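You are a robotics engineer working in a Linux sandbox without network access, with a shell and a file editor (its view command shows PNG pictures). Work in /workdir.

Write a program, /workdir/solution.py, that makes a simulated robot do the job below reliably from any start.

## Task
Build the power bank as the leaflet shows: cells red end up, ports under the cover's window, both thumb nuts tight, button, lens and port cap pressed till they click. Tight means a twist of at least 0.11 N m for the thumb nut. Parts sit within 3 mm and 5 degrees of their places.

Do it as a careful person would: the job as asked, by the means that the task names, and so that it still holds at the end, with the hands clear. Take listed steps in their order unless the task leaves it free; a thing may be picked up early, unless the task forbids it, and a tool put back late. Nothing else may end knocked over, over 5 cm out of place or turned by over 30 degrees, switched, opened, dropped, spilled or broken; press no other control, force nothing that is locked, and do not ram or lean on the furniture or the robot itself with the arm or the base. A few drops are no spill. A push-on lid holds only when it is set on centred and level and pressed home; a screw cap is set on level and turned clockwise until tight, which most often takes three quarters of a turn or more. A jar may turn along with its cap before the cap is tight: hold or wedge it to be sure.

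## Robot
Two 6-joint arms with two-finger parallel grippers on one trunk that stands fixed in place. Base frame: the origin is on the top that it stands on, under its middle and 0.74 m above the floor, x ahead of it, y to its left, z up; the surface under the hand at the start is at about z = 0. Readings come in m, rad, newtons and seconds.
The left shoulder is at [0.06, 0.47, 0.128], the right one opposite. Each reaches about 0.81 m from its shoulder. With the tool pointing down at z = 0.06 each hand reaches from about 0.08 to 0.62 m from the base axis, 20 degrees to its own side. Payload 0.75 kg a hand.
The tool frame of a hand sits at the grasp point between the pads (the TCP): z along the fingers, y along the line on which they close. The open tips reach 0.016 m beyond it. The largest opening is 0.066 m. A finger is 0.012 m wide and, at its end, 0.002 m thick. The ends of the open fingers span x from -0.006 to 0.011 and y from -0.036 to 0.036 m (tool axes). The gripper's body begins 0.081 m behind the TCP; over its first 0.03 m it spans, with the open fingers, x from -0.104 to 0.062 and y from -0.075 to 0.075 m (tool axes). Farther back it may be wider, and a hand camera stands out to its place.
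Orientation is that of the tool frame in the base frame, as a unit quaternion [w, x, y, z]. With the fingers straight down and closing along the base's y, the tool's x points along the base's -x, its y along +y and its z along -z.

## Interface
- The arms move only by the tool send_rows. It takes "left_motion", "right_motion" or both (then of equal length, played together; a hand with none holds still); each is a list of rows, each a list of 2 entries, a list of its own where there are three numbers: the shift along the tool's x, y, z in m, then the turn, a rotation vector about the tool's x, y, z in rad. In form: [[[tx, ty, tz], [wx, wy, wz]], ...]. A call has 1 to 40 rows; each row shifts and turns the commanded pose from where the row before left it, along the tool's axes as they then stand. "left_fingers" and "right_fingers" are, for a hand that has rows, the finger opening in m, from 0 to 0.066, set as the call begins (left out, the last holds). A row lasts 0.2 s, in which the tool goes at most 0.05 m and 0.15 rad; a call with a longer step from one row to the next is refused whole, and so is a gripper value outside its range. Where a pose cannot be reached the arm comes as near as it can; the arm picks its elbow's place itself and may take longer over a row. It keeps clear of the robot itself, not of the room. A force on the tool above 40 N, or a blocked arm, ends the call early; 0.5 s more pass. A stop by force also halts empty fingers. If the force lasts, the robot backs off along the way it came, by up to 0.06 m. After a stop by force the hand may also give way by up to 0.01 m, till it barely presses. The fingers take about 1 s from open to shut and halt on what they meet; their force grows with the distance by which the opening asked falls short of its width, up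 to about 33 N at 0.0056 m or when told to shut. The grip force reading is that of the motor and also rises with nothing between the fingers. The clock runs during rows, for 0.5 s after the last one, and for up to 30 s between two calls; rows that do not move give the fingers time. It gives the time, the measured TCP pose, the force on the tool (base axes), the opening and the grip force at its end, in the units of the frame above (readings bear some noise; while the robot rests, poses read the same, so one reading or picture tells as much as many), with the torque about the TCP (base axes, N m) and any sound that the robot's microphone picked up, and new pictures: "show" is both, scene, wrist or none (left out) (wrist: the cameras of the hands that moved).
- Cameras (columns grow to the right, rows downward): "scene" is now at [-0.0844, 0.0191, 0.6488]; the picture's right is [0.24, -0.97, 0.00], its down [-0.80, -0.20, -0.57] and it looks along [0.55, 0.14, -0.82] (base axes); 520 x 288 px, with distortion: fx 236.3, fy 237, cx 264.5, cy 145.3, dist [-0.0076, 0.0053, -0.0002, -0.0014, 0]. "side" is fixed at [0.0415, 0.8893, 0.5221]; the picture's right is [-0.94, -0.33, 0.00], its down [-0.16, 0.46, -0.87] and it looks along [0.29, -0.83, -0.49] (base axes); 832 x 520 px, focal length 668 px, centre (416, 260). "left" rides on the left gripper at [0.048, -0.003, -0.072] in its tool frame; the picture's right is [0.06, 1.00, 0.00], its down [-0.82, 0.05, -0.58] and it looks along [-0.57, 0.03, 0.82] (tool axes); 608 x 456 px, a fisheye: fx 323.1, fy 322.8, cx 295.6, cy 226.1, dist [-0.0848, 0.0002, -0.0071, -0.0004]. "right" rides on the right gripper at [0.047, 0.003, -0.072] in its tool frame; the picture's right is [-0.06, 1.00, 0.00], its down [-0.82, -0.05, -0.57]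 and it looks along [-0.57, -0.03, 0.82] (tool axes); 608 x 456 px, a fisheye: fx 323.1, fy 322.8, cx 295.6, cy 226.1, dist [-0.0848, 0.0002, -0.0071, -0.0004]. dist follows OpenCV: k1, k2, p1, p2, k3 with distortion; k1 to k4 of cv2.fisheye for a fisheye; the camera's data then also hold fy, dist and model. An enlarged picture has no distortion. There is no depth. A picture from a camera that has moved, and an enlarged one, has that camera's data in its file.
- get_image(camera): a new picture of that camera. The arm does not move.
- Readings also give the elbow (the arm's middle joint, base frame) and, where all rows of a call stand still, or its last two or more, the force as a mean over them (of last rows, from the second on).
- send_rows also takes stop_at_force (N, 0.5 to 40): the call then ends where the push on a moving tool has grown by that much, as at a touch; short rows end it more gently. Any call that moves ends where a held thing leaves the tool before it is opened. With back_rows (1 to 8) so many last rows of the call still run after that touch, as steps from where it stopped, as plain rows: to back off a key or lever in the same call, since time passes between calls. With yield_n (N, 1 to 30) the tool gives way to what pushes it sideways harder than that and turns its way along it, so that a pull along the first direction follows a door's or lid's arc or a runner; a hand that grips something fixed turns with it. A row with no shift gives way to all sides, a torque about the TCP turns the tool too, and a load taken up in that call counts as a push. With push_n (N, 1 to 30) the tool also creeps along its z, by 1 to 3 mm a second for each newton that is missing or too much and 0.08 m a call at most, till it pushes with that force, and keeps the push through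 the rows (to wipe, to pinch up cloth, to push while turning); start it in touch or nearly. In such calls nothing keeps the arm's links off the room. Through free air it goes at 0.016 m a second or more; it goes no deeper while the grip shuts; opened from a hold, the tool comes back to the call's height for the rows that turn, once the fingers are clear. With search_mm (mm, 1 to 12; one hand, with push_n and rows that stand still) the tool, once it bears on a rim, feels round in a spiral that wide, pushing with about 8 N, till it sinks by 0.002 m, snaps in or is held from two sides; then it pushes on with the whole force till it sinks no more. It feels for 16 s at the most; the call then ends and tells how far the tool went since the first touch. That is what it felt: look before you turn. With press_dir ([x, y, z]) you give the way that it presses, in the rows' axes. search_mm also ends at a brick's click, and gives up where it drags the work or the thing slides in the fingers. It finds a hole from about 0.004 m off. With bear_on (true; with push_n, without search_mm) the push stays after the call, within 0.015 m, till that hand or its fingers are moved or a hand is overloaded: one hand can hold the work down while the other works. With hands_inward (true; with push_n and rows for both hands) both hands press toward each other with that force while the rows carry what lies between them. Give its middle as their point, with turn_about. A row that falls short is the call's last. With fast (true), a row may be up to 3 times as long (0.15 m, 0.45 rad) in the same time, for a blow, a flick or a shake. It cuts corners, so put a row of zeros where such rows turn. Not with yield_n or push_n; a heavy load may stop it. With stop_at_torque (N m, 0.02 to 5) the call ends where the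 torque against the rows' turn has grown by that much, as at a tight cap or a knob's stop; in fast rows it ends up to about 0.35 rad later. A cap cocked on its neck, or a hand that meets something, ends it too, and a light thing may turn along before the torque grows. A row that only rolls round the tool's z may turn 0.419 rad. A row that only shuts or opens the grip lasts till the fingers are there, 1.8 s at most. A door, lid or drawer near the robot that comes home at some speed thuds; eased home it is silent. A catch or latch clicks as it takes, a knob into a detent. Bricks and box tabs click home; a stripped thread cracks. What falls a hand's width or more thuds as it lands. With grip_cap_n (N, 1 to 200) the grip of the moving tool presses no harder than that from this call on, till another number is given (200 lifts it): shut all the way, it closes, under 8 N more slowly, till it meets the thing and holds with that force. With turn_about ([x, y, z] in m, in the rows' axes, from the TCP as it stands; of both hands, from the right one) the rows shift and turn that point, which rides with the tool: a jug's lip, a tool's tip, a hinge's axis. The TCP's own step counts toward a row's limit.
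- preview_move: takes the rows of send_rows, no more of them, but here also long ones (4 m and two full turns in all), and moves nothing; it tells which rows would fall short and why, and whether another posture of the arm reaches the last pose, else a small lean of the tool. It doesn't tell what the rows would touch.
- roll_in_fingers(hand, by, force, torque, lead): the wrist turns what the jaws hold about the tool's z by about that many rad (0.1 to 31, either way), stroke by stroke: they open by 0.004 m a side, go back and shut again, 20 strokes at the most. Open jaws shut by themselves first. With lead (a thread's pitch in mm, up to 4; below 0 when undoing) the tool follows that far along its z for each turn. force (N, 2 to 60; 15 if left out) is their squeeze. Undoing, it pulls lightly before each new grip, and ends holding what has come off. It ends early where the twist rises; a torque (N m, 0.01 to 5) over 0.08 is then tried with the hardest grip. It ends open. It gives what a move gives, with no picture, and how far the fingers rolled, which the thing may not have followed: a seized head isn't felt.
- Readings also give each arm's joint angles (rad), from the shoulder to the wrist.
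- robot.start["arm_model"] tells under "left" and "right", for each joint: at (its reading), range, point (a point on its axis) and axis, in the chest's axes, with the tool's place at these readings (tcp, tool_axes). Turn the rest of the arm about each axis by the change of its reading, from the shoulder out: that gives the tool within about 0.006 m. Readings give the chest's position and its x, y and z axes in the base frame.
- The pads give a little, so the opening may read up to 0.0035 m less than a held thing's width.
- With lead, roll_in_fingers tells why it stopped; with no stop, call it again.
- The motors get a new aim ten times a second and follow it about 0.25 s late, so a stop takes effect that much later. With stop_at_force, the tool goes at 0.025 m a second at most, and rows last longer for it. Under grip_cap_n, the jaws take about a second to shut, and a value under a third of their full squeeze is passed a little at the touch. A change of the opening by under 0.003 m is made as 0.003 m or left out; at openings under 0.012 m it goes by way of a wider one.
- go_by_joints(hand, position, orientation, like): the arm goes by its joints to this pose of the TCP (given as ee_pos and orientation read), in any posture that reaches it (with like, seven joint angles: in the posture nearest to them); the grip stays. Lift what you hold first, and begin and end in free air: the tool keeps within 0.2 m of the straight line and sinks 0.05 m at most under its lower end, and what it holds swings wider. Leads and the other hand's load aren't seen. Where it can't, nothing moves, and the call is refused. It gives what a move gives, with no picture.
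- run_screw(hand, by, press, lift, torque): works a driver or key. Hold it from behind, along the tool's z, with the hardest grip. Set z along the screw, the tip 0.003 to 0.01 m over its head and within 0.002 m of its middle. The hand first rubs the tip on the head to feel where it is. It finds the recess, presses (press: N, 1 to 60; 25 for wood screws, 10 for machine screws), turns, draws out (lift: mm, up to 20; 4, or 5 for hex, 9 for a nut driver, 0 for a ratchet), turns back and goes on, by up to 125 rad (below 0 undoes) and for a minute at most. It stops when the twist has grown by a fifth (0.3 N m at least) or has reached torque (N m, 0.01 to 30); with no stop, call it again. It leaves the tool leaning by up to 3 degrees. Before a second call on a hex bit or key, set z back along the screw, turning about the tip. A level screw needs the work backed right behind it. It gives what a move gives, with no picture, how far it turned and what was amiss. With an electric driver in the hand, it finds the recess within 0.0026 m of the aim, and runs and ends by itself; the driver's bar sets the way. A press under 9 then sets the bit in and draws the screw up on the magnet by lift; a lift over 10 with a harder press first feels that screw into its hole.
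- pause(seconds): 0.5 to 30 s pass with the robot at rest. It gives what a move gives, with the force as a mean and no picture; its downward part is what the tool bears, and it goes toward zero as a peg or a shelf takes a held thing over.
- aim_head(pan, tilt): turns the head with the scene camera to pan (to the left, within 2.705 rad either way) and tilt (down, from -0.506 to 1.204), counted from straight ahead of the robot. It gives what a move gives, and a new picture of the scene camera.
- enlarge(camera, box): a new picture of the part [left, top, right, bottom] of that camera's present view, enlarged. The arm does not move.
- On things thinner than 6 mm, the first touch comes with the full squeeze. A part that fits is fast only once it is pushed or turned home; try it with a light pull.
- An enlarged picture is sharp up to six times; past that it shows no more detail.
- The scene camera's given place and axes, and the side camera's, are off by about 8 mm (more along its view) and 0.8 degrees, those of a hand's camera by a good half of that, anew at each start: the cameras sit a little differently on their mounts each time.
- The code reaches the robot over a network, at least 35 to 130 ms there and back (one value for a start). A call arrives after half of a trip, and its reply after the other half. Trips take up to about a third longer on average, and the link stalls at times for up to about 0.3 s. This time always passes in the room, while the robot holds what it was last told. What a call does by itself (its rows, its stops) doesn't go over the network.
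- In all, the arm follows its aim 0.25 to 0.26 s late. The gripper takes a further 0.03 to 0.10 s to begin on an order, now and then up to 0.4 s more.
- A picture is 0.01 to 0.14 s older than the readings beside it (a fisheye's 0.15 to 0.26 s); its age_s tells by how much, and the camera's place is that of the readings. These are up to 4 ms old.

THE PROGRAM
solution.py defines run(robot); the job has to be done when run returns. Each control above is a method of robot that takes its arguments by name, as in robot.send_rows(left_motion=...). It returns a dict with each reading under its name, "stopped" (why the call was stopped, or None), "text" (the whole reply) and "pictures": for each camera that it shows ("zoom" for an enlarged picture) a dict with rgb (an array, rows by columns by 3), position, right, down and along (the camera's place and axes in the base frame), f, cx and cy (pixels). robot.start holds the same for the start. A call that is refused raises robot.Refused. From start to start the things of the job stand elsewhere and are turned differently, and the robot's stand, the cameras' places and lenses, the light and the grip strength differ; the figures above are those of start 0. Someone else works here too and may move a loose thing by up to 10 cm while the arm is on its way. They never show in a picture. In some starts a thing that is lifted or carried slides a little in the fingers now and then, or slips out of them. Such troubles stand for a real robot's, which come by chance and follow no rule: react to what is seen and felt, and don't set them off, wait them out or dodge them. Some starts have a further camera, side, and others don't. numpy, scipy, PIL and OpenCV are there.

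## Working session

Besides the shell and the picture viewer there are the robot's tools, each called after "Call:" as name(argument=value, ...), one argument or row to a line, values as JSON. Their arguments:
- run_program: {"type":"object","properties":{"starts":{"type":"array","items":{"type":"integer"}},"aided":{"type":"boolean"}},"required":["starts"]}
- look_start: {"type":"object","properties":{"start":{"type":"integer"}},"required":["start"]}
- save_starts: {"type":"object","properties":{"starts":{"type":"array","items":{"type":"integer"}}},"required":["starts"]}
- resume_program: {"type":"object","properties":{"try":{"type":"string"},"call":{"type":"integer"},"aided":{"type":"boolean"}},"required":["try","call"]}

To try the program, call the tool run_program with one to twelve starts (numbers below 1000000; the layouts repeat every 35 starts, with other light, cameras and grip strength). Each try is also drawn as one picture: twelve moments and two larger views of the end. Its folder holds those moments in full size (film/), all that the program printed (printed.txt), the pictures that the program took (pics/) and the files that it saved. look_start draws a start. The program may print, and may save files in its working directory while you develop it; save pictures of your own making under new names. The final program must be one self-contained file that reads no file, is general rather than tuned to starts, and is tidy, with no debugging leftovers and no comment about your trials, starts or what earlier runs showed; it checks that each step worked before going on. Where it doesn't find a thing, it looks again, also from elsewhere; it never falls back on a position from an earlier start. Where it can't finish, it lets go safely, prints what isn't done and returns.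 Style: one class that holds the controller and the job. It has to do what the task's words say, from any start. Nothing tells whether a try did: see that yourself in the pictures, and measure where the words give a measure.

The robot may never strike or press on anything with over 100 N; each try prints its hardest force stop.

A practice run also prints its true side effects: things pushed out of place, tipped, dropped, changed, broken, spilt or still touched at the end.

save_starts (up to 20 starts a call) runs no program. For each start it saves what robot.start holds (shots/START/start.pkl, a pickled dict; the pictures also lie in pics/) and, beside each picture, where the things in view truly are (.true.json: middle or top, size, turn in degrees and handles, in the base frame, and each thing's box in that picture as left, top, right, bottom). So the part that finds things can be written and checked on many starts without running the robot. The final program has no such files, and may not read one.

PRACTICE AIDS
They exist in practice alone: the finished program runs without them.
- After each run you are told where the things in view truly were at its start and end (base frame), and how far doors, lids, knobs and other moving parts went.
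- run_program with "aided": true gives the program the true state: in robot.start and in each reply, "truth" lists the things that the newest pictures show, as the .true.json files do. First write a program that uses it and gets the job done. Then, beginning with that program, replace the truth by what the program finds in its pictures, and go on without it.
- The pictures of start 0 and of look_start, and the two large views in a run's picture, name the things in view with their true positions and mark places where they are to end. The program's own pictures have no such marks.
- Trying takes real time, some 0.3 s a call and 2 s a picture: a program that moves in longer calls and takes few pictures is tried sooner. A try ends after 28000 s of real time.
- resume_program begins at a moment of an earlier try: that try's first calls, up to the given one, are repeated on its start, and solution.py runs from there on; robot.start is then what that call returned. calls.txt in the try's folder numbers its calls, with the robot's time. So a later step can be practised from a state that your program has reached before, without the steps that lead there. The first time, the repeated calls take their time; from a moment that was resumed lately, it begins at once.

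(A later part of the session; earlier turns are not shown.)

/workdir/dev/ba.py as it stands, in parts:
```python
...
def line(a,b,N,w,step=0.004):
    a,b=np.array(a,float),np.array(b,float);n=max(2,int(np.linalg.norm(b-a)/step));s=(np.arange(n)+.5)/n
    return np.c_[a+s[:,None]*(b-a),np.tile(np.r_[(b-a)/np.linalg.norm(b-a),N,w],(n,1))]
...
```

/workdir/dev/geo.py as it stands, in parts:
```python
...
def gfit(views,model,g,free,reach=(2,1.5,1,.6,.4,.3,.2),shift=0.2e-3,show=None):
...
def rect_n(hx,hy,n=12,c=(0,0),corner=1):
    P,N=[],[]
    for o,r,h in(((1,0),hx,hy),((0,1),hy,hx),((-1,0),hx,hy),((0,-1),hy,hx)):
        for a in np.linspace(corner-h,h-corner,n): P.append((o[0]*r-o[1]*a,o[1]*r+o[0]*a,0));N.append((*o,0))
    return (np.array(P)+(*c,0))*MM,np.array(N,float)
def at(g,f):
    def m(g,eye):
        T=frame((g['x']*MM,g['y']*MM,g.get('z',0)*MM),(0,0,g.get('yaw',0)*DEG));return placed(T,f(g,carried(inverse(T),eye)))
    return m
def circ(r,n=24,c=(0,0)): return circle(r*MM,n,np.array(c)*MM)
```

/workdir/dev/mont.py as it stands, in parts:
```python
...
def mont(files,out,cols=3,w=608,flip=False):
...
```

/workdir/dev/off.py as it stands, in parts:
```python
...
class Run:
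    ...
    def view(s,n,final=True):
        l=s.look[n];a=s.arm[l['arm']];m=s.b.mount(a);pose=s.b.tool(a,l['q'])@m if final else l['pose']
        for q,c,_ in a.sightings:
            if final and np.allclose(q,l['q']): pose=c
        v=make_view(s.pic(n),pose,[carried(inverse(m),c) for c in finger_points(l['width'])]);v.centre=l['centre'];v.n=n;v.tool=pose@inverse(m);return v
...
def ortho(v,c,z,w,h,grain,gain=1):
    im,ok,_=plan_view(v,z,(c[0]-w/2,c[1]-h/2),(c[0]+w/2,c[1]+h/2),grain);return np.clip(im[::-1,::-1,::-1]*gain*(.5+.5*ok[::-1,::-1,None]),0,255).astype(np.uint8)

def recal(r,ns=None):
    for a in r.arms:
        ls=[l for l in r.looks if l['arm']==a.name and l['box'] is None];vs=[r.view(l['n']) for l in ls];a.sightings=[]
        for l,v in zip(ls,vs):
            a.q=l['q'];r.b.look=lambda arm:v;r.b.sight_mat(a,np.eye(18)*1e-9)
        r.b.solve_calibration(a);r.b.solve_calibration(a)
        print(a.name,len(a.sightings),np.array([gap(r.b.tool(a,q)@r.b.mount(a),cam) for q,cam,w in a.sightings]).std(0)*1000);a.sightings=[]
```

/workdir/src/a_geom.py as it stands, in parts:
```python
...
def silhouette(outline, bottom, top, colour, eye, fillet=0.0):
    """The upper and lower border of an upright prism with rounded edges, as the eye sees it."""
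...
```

```bash
cd /workdir; cat dev/t8.py dev/t9.py dev/mont.py dev/geo.py; ls runs/010_start0 runs/010_start0/pics | head -80; cat shots/0/pics/000_scene.true.json | head -c 2500
```

```text
from off import *
r=Run(sys.argv[1]);ims=[]
for l in r.looks:
    v=r.view(l['n']);a=r.arm[l['arm']];print(l['n'],l['arm'],gap(r.b.tool(a,l['q'])@r.b.mount(a),v.pose)*1000)
    if l['arm']==sys.argv[2]: ims.append(draw(v,mat_edges,mask=True))
mont(ims[:12],'/workdir/tmp/a.jpg',4,490)
from off import *
r=Run(sys.argv[1]);ims=[]
for n in sys.argv[4:]:
    im=cv2.imread(r.files[int(n)]);cv2.putText(im,n,(3,22),0,0.8,(0,255,255),2);ims.append(im)
mont(ims,'/workdir/tmp/a.jpg',int(sys.argv[2]),int(sys.argv[3]))
import sys,cv2,glob,numpy as np,os
def mont(files,out,cols=3,w=608,flip=False):
    ims=[]
    for f in files:
        im=cv2.imread(f) if isinstance(f,str) else f
        im=cv2.resize(im,(w,int(im.shape[0]*w/im.shape[1])),interpolation=cv2.INTER_AREA)
        if flip: im=im[::-1,::-1].copy()
        if isinstance(f,str): cv2.putText(im,os.path.basename(f)[:-4],(3,14),0,0.5,(0,255,255),1)
        ims.append(im)
    h=max(i.shape[0] for i in ims)
    ims=[np.pad(i,((0,h-i.shape[0]),(0,0),(0,0))) for i in ims]
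    while len(ims)%cols: ims.append(np.zeros_like(ims[0]))
    cv2.imwrite(out,np.vstack([np.hstack(ims[i:i+cols]) for i in range(0,len(ims),cols)]))
if __name__=='__main__':
    mont(sys.argv[3:],'/workdir/tmp/a.jpg',int(sys.argv[1]),int(sys.argv[2]))
from off import *
def gfit(views,model,g,free,reach=(2,1.5,1,.6,.4,.3,.2),shift=0.2e-3,show=None):
    # model(g,eye)->edges in world ; g in mm ; every view may shift a little
    g=dict(g);off=np.zeros((len(views),3))
    for rc in reach:
        H=np.zeros((len(free)+3*len(views),)*2);b=np.zeros(len(H));allr=[]
        for i,v in enumerate(views):
            cam=shifted(v.pose,*off[i]);eye=cam[:3,3];E=model(g,eye);sp=pixels(v,E[:,:3],cam)
            al=pixels(v,E[:,:3]+1e-4*E[:,3:6],cam)-sp;iw=pixels(v,E[:,:3]+1e-4*E[:,6:9],cam)-sp
            n=al[:,::-1]*(1,-1);n/=np.linalg.norm(n,axis=1,keepdims=True)+1e-12;n*=np.sign((n*iw).sum(1,keepdims=True))
            w=1.5+rc*1e-3*v.focal[0]/np.median(np.linalg.norm(E[:,:3]-eye,axis=1));m,ok=nearest_steps(v,E,sp,n,w);ok&=in_sight(v,sp)
            J=np.zeros((len(E),len(H)))
            for j,k in enumerate(free):
                E2=model({**g,k:g[k]+1e-5},eye);J[:,j]=((pixels(v,E2[:,:3],cam)-sp)*n).sum(1)/1e-5
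            for j in range(3): J[:,len(free)+3*i+j]=((pixels(v,E[:,:3]-1e-6*np.eye(3)[j],cam)-sp)*n).sum(1)/1e-6
            W=ok/(1+(3*m/w)**2)/(0.3*w)**2;H+=J.T@(J*W[:,None]);b+=J.T@(W*m);allr.append(m[ok])
        P=np.r_[[1/9.]*len(free),[shift**-2]*3*len(views)];H+=np.diag(P);b[len(free):]-=off.ravel()*shift**-2
        x=np.linalg.solve(H,b)
        for j,k in enumerate(free): g[k]+=x[j]
        off+=x[len(free):].reshape(-1,3)
    sd=np.sqrt(np.diag(np.linalg.inv(H)));print(' '.join(f'{k}={g[k]:.2f}({s:.2f})' for k,s in zip(free,sd)),'| res',np.median(abs(np.concatenate(allr))).round(2),'off',np.abs(off).max(0)*1000)
    ims=[]
    for v,o in zip(views,off): v.pose=shifted(v.pose,*o);ims.append(draw(v,lambda e:model(g,e)))
    return g,ims
def rect_n(hx,hy,n=12,c=(0,0),corner=1):
    P,N=[],[]
    for o,r,h in(((1,0),hx,hy),((0,1),hy,hx),((-1,0),hx,hy),((0,-1),hy,hx)):
        for a in np.linspace(corner-h,h-corner,n): P.append((o[0]*r-o[1]*a,o[1]*r+o[0]*a,0));N.append((*o,0))
    return (np.array(P)+(*c,0))*MM,np.array(N,float)
def at(g,f):
    def m(g,eye):
        T=frame((g['x']*MM,g['y']*MM,g.get('z',0)*MM),(0,0,g.get('yaw',0)*DEG));return placed(T,f(g,carried(inverse(T),eye)))
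    return m
def circ(r,n=24,c=(0,0)): return circle(r*MM,n,np.array(c)*MM)
runs/010_start0:
calls.txt
dev.pkl
film
film.png
pics
printed.txt
solution.py

runs/010_start0/pics:
084_left.json
084_left.png
087_left.json
087_left.png
088_zoom.json
088_zoom.png
092_left.json
092_left.png
093_zoom.json
093_zoom.png
097_left.json
097_left.png
098_zoom.json
098_zoom.png
102_left.json
102_left.png
103_zoom.json
103_zoom.png
106_left.json
106_left.png
107_zoom.json
107_zoom.png
111_left.json
111_left.png
112_zoom.json
112_zoom.png
116_left.json
116_left.png
117_zoom.json
117_zoom.png
120_left.json
120_left.png
121_zoom.json
121_zoom.png
125_left.json
125_left.png
126_zoom.json
126_zoom.png
130_left.json
130_left.png
131_zoom.json
131_zoom.png
134_left.json
134_left.png
135_zoom.json
135_zoom.png
139_left.json
139_left.png
140_zoom.json
140_zoom.png
143_left.json
143_left.png
144_zoom.json
144_zoom.png
148_left.json
148_left.png
149_zoom.json
149_zoom.png
152_left.json
152_left.png
153_zoom.json
153_zoom.png
157_left.json
157_left.png
158_zoom.json
158_zoom.png
161_left.json
161_left.png
162_zoom.json
162_zoom.png
{"time_s": 0.0, "things": [{"name": "cell cage", "centre": [0.456, 0.183, 0.028], "size": [0.088, 0.046, 0.04], "yaw": -122.0, "tilt": 0, "foot_top_z": [0.008, 0.048], "box": [244, 98, 271, 126]}, {"name": "cell", "centre": [0.264, 0.478, 0.041], "size": [0.018, 0.018, 0.065], "yaw": 172.0, "tilt": 0, "foot_top_z": [0.008, 0.073], "box": [145, 128, 158, 144]}, {"name": "cell", "centre": [0.248, 0.39, 0.041], "size": [0.018, 0.018, 0.065], "yaw": -90.0, "tilt": 0, "foot_top_z": [0.008, 0.073], "box": [169, 138, 180, 152]}, {"name": "cell", "centre": [0.248, 0.34, 0.041], "size": [0.018, 0.018, 0.065], "yaw": -90.0, "tilt": 0, "foot_top_z": [0.008, 0.073], "box": [184, 141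, 195, 155]}, {"name": "cell", "centre": [0.248, 0.29, 0.041], "size": [0.018, 0.018, 0.065], "yaw": -90.0, "tilt": 0, "foot_top_z": [0.008, 0.073], "box": [200, 144, 210, 158]}, {"name": "cell", "centre": [0.3, 0.44, 0.041], "size": [0.018, 0.018, 0.065], "yaw": -90.0, "tilt": 0, "foot_top_z": [0.008, 0.073], "box": [161, 121, 173, 136]}, {"name": "cell", "centre": [0.3, 0.39, 0.041], "size": [0.018, 0.018, 0.065], "yaw": -90.0, "tilt": 0, "foot_top_z": [0.008, 0.073], "box": [176, 125, 187, 139]}, {"name": "cell", "centre": [0.3, 0.34, 0.041], "size": [0.018, 0.018, 0.065], "yaw": -90.0, "tilt": 0, "foot_top_z": [0.008, 0.073], "box": [191, 128, 201, 142]}, {"name": "cell", "centre": [0.3, 0.29, 0.041], "size": [0.018, 0.018, 0.065], "yaw": -90.0, "tilt": 0, "foot_top_z": [0.008, 0.073], "box": [206, 130, 215, 145]}, {"name": "contact plate", "centre": [0.251, 0.01, 0.022], "size": [0.114, 0.044, 0.004], "yaw": -90.0, "tilt": 0, "foot_top_z": [0.02, 0.024], "box": [276, 164, 317, 186]}, {"name": "spacer", "centre": [0.325, -0.149, 0.006], "size": [0.012, 0.012, 0.012], "yaw": -97.0, "tilt": 0, "foot_top_z": [0.0, 0.012]}, {"name": "spacer", "centre": [0.215, -0.084, 0.014], "size": [0.012, 0.012, 0.012], "yaw": 175.0, "tilt": 0, "foot_top_z": [0.008, 0.02], "box": [325, 191, 330, 197]}, {"name": "charger board", "centre": [0.331, 0.01, 0.026], "size": [0.114, 0.044, 0.012], "yaw": -90.0, "tilt": 0, "foot_top_z": [0.02, 0.032], "box": [282, 143, 320, 162]}, {"name": "orange case", "centre": [0.413, 0.405, 0.054], "size": [0.122, 0.058, 0.092], "yaw": -90.0, "tilt": 0, "foot_top_z": [0.008, 0.1], "box": [167, 86, 214, 122]}, {"name": "top cover", "centre": [0.418, 0.01, 0.026], "size": [0.122, 0.058, 0.011], "yaw": -90.0, "tilt": 0, "foot_top_z": [0.02, 0.031], "box": [285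, 121, 324, 141]},
```

View /workdir/start0/pics/000_side.png

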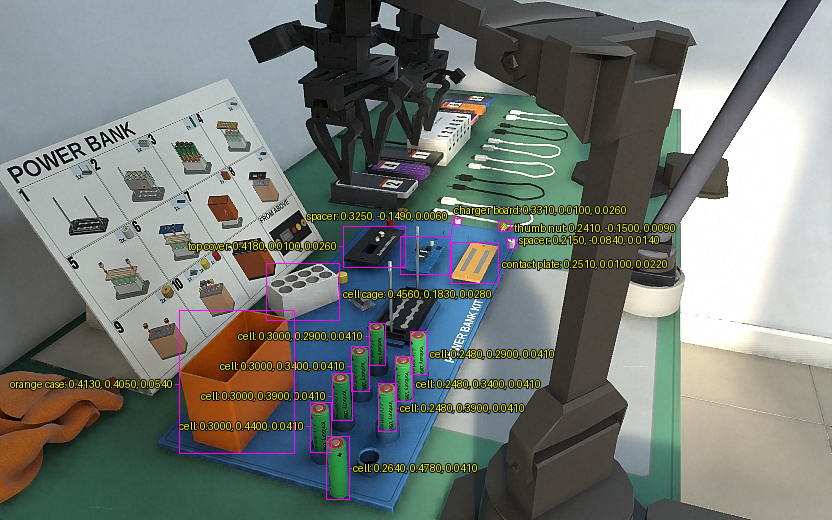

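```bash
cd /workdir/dev; python3 - <<'E'
from off import *
r=Run('010_start0')
print([(l['n'],l['arm'],l['box'] is not None) for l in r.looks])
ims=[]
for l in r.looks:
    if l['box'] is not None:
        im=cv2.imread(r.files[l['n']]);cv2.putText(im,str(l['n']),(3,32),0,1.1,(0,255,255),2);ims.append(im)
print(len(ims),ims[0].shape)
mont(ims[:28],'/workdir/tmp/a.jpg',7,280)
E
```

```text
[(74, 'left', False), (75, 'left', True), (78, 'left', False), (79, 'left', True), (82, 'left', False), (83, 'left', True), (86, 'left', False), (87, 'left', True), (90, 'left', False), (91, 'left', True), (94, 'left', False), (95, 'left', True), (98, 'left', False), (99, 'left', True), (102, 'left', False), (103, 'left', True), (106, 'left', False), (107, 'left', True), (110, 'left', False), (111, 'left', True), (114, 'left', False), (115, 'left', True), (118, 'left', False), (119, 'left', True), (122, 'left', False), (123, 'left', True), (126, 'left', False), (127, 'left', True), (130, 'left', False), (131, 'left', True), (134, 'left', False), (135, 'left', True), (138, 'left', False), (139, 'left', True), (142, 'left', False), (143, 'left', True), (146, 'left', False), (147, 'left', True), (150, 'left', False), (151, 'left', True), (154, 'left', False), (155, 'left', True), (158, 'left', False), (159, 'left', True), (162, 'left', False), (163, 'left', True), (167, 'right', False), (168, 'right', True), (171, 'right', False), (172, 'right', True), (175, 'right', False), (176, 'right', True), (179, 'right', False), (180, 'right', True), (183, 'right', False), (184, 'right', True), (187, 'right', False), (188, 'right', True), (191, 'right', False), (192, 'right', True), (195, 'right', False), (196, 'right', True), (199, 'right', False), (200, 'right', True)]
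32 (608, 608, 3)
```

View /workdir/tmp/a.jpg

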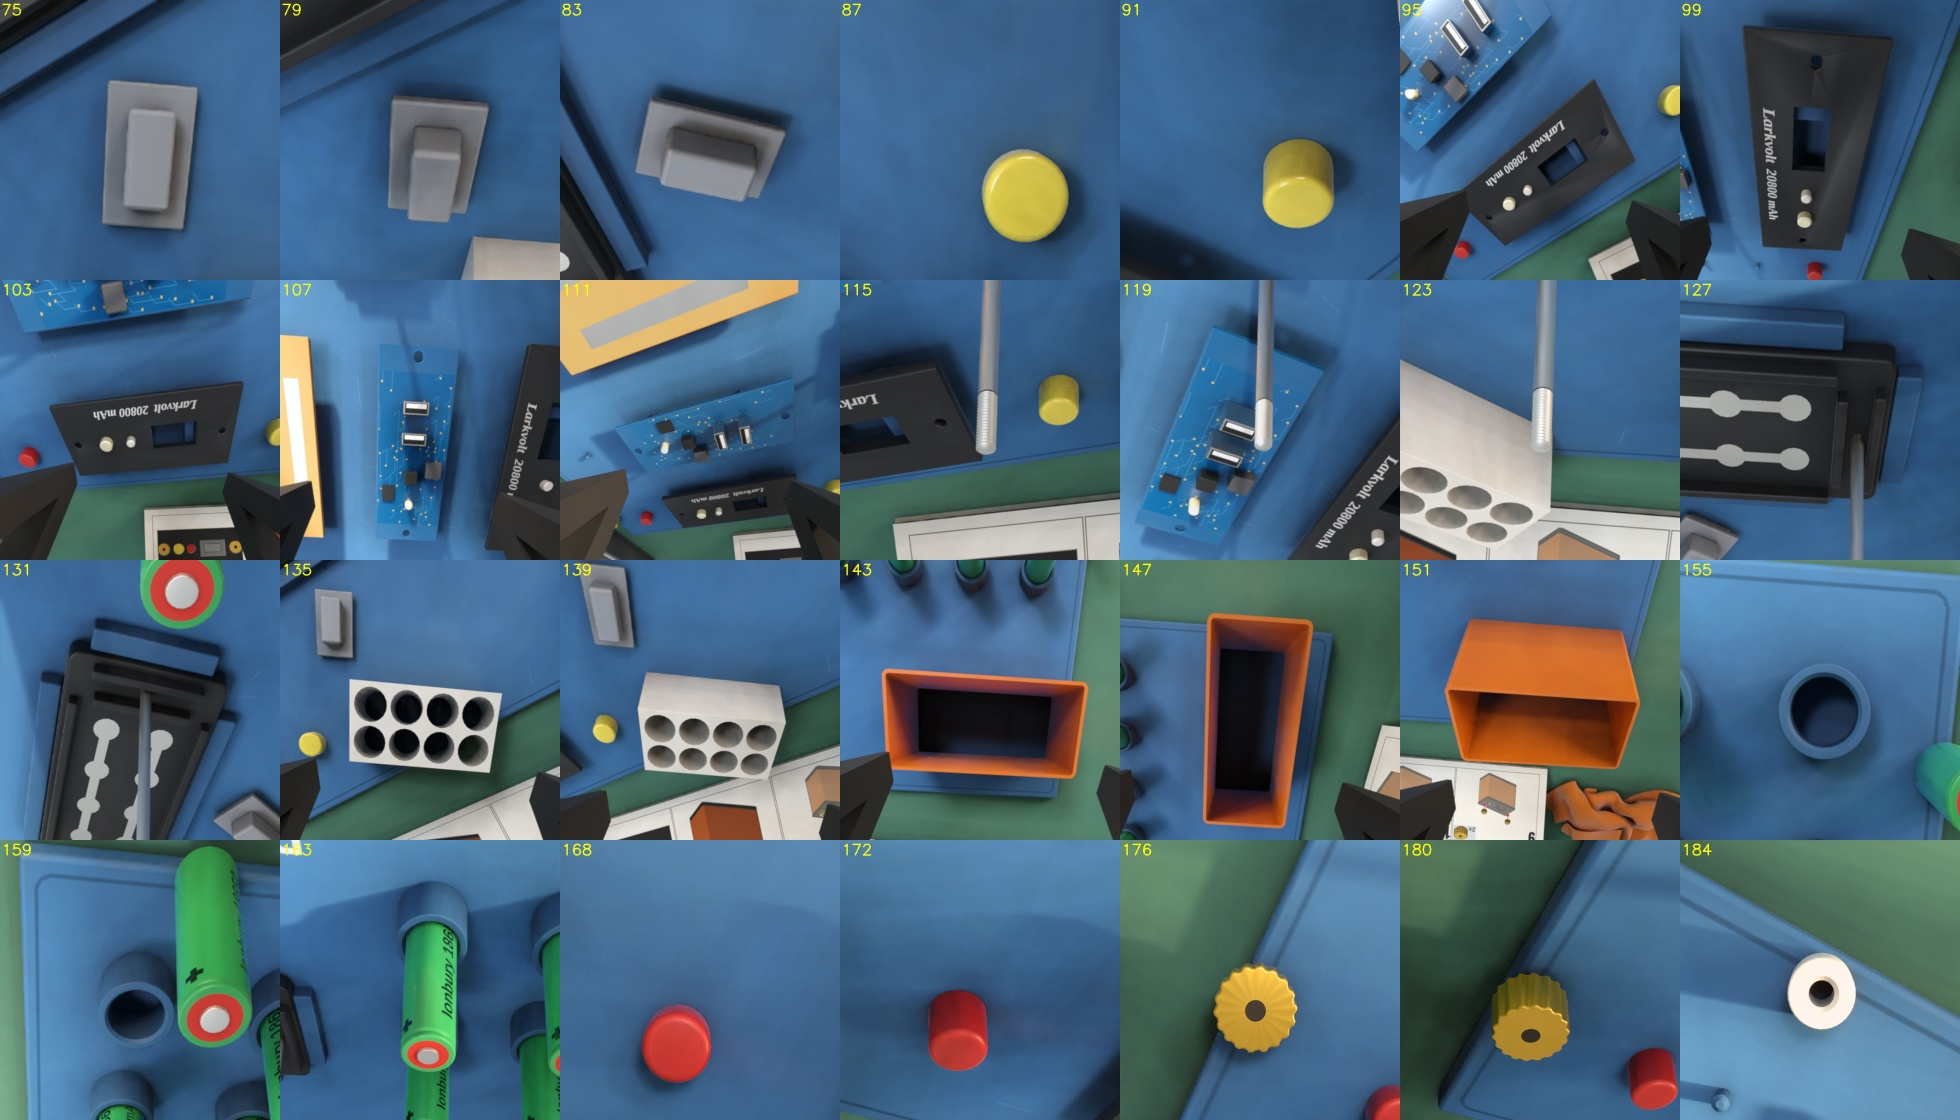

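```bash
cd /workdir/dev; python3 - <<'E'
from off import *
r=Run('010_start0');recal(r)
ims=[]
for n,z in((107,.0216),(107,.0315),(119,.0315),(111,.0315),(107,.025),(119,.025),(111,.025)):
    v=r.view(n);im=ortho(v,(.331,.01),z,.056,.126,.00014,1.2)
    for k in range(-60,61,10): cv2.line(im,(int(450-k/.14),0),(int(450-k/.14),12),(0,255,255),1);cv2.putText(im,str(k),(int(450-k/.14)-8,24),0,.4,(0,255,255))
    for k in range(-20,21,10): cv2.line(im,(0,int(200-k/.14)),(12,int(200-k/.14)),(0,255,255),1);cv2.putText(im,str(k),(14,int(200-k/.14)),0,.4,(0,255,255))
    cv2.putText(im,f'{n} z={z}',(40,390),0,.6,(0,255,255));ims.append(im)
mont(ims,'/workdir/tmp/a.jpg',2,900)
E
```

```text
left 22 [2.03 2.72 1.09 2.81 8.98 1.83]
right 9 [0.76 0.44 0.86 1.4  3.3  0.72]
```

View /workdir/tmp/a.jpg

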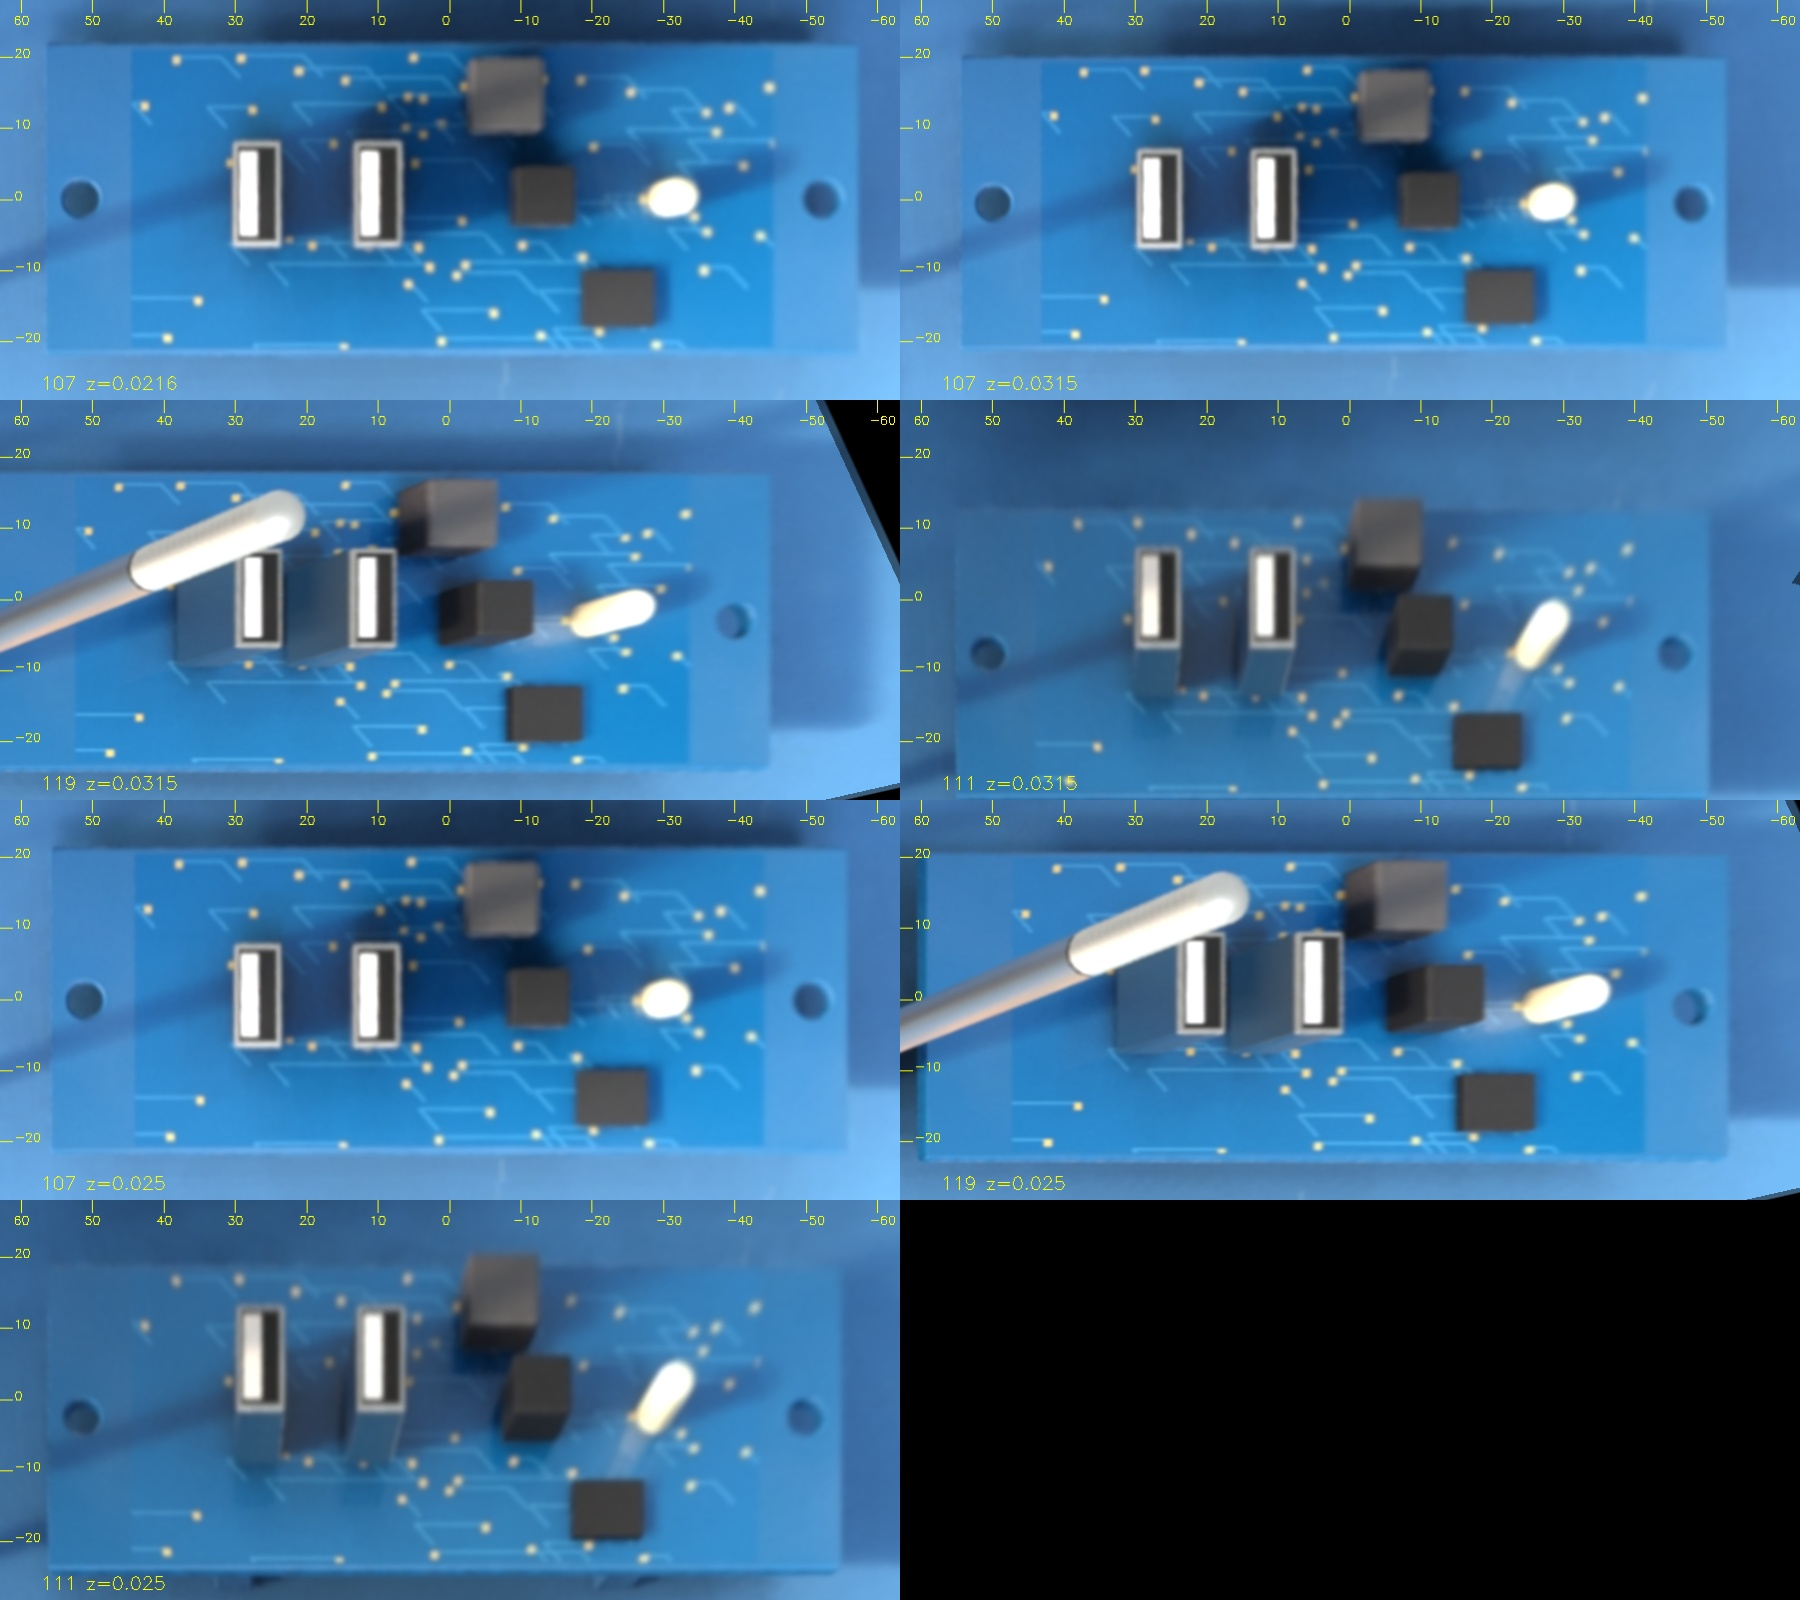

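```bash
cd /workdir/dev; cat > t12.py <<'E'
from geo import *
r=Run('010_start0')
def board(g,eye):
    R=lambda hx,hy,c:rect_n(hx,hy,8,c,.6)
    out=[rim(circ(2.45,12,(0,s*52)),1.6*MM,-BRIGHT) for s in(1,-1)]
    for s in(1,-1): out.append(rim(R(g['px'],g['py'],(g['pxc'],g['pc']+s*g['pd'])),g['ph']*MM,REDDER))
    B=np.array([0,-.5,-.8])
    out.append(silhouette(R(g['ax'],g['ax'],(g['axc'],g['ayc'])),1.6*MM,g['ah']*MM,B,eye))
    out.append(silhouette(R(g['bx'],g['bx'],(g['bxc'],g['byc'])),1.6*MM,g['bh']*MM,B,eye))
    out.append(silhouette(R(g['cx'],g['cy'],(g['cxc'],g['cyc'])),1.6*MM,g['ch']*MM,B,eye))
    return np.vstack(out)
g=dict(x=331,y=10,z=20,yaw=0,px=7,py=3.2,pxc=0,pc=18,pd=8,ph=11.5,ax=5,axc=13,ayc=-7,ah=7,bx=4,bxc=0,byc=-12,bh=9,cx=4,cy=5,cxc=-13.5,cyc=-23,ch=3.2)
g,ims=gfit([r.view(n) for n in(107,111,119)],at(g,board),g,[k for k in g if k not in('z',)],reach=(1.5,1,.7,.5,.3,.2,.2),shift=.3e-3)
def cover(g,eye):
    B=np.array([0,-.5,-.8])
    out=[silhouette(rect_n(g['hx'],g['hy'],20,corner=2),g['b']*MM,g['t']*MM,B,eye)]
    out+=[rim(circ(g['hr'],12,(0,s*52)),g['t']*MM,-B) for s in(1,-1)]
    out.append(rim(rect_n(g['wx'],g['wy'],8,(0,g['wc'])),g['t']*MM,-B))
    for k in 'lm':
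        out.append(silhouette(circ(g[k+'r'],16,(0,g[k+'y'])),g['t']*MM,g[k+'h']*MM,BRIGHT,eye))
    return np.vstack(out)
g=dict(x=418,y=10,z=20,yaw=0,hx=29,hy=61,b=0,t=3,hr=2.45,wx=9,wy=16,wc=18,lr=3.5,ly=-30,lh=10,mr=2.5,my=-12,mh=10)
g,i2=gfit([r.view(n) for n in(95,99,103)],at(g,cover),g,[k for k in g if k not in('z','b')],reach=(1.5,1,.7,.5,.3,.2,.2),shift=.3e-3)
def cap(g,eye):
    return np.vstack([silhouette(rect_n(g['hx'],g['hy'],10),g['b']*MM,g['t']*MM,REDDER,eye),rim(rect_n(g['gx'],g['gy'],8,corner=2),g['h']*MM,REDDER)])
g=dict(x=376,y=161,z=8,yaw=59-90,hx=11.5,hy=18,b=4,t=5.5,gx=5.5,gy=11.5,h=14.4)
g,i3=gfit([r.view(n) for n in(75,79,83)],at(g,cap),g,[k for k in g if k not in('z',)],reach=(2,1.5,1,.7,.5,.3,.2,.2),shift=.2e-3)
mont(ims+i2+i3,'/workdir/tmp/a.jpg',3,608)
E
python3 t12.py
```

```text
x=331.11(0.18) y=10.24(0.19) yaw=-0.03(0.04) px=7.09(0.02) py=2.70(0.02) pxc=0.17(0.05) pc=18.10(0.05) pd=8.03(0.02) ph=11.49(0.06) ax=5.44(0.05) axc=14.20(0.07) ayc=-7.30(0.08) ah=5.55(0.14) bx=3.89(0.04) bxc=0.33(0.06) byc=-12.42(0.06) bh=7.22(0.11) cx=4.07(0.04) cy=5.07(0.05) cxc=-13.68(0.06) cyc=-23.47(0.07) ch=2.61(0.12) | res 0.26 off [0.08 0.33 0.2 ]
x=418.71(0.18) y=9.84(0.18) yaw=0.07(0.03) hx=29.18(0.05) hy=61.50(0.08) t=3.30(0.17) hr=1.15(0.07) wx=7.53(0.07) wy=15.35(0.07) wc=17.94(0.07) lr=4.52(0.05) ly=-30.38(0.08) lh=8.67(0.20) mr=3.02(0.05) my=-12.20(0.06) mh=8.62(0.20) | res 0.2 off [0.34 0.53 0.34]
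x=376.20(0.15) y=160.62(0.15) yaw=-30.90(0.20) hx=11.52(0.06) hy=18.00(3.00) b=5.83(0.31) t=11.06(0.29) gx=9.25(0.17) gy=10.80(0.03) h=13.14(0.26) | res 0.47 off [0.31 0.22 0.23]
```

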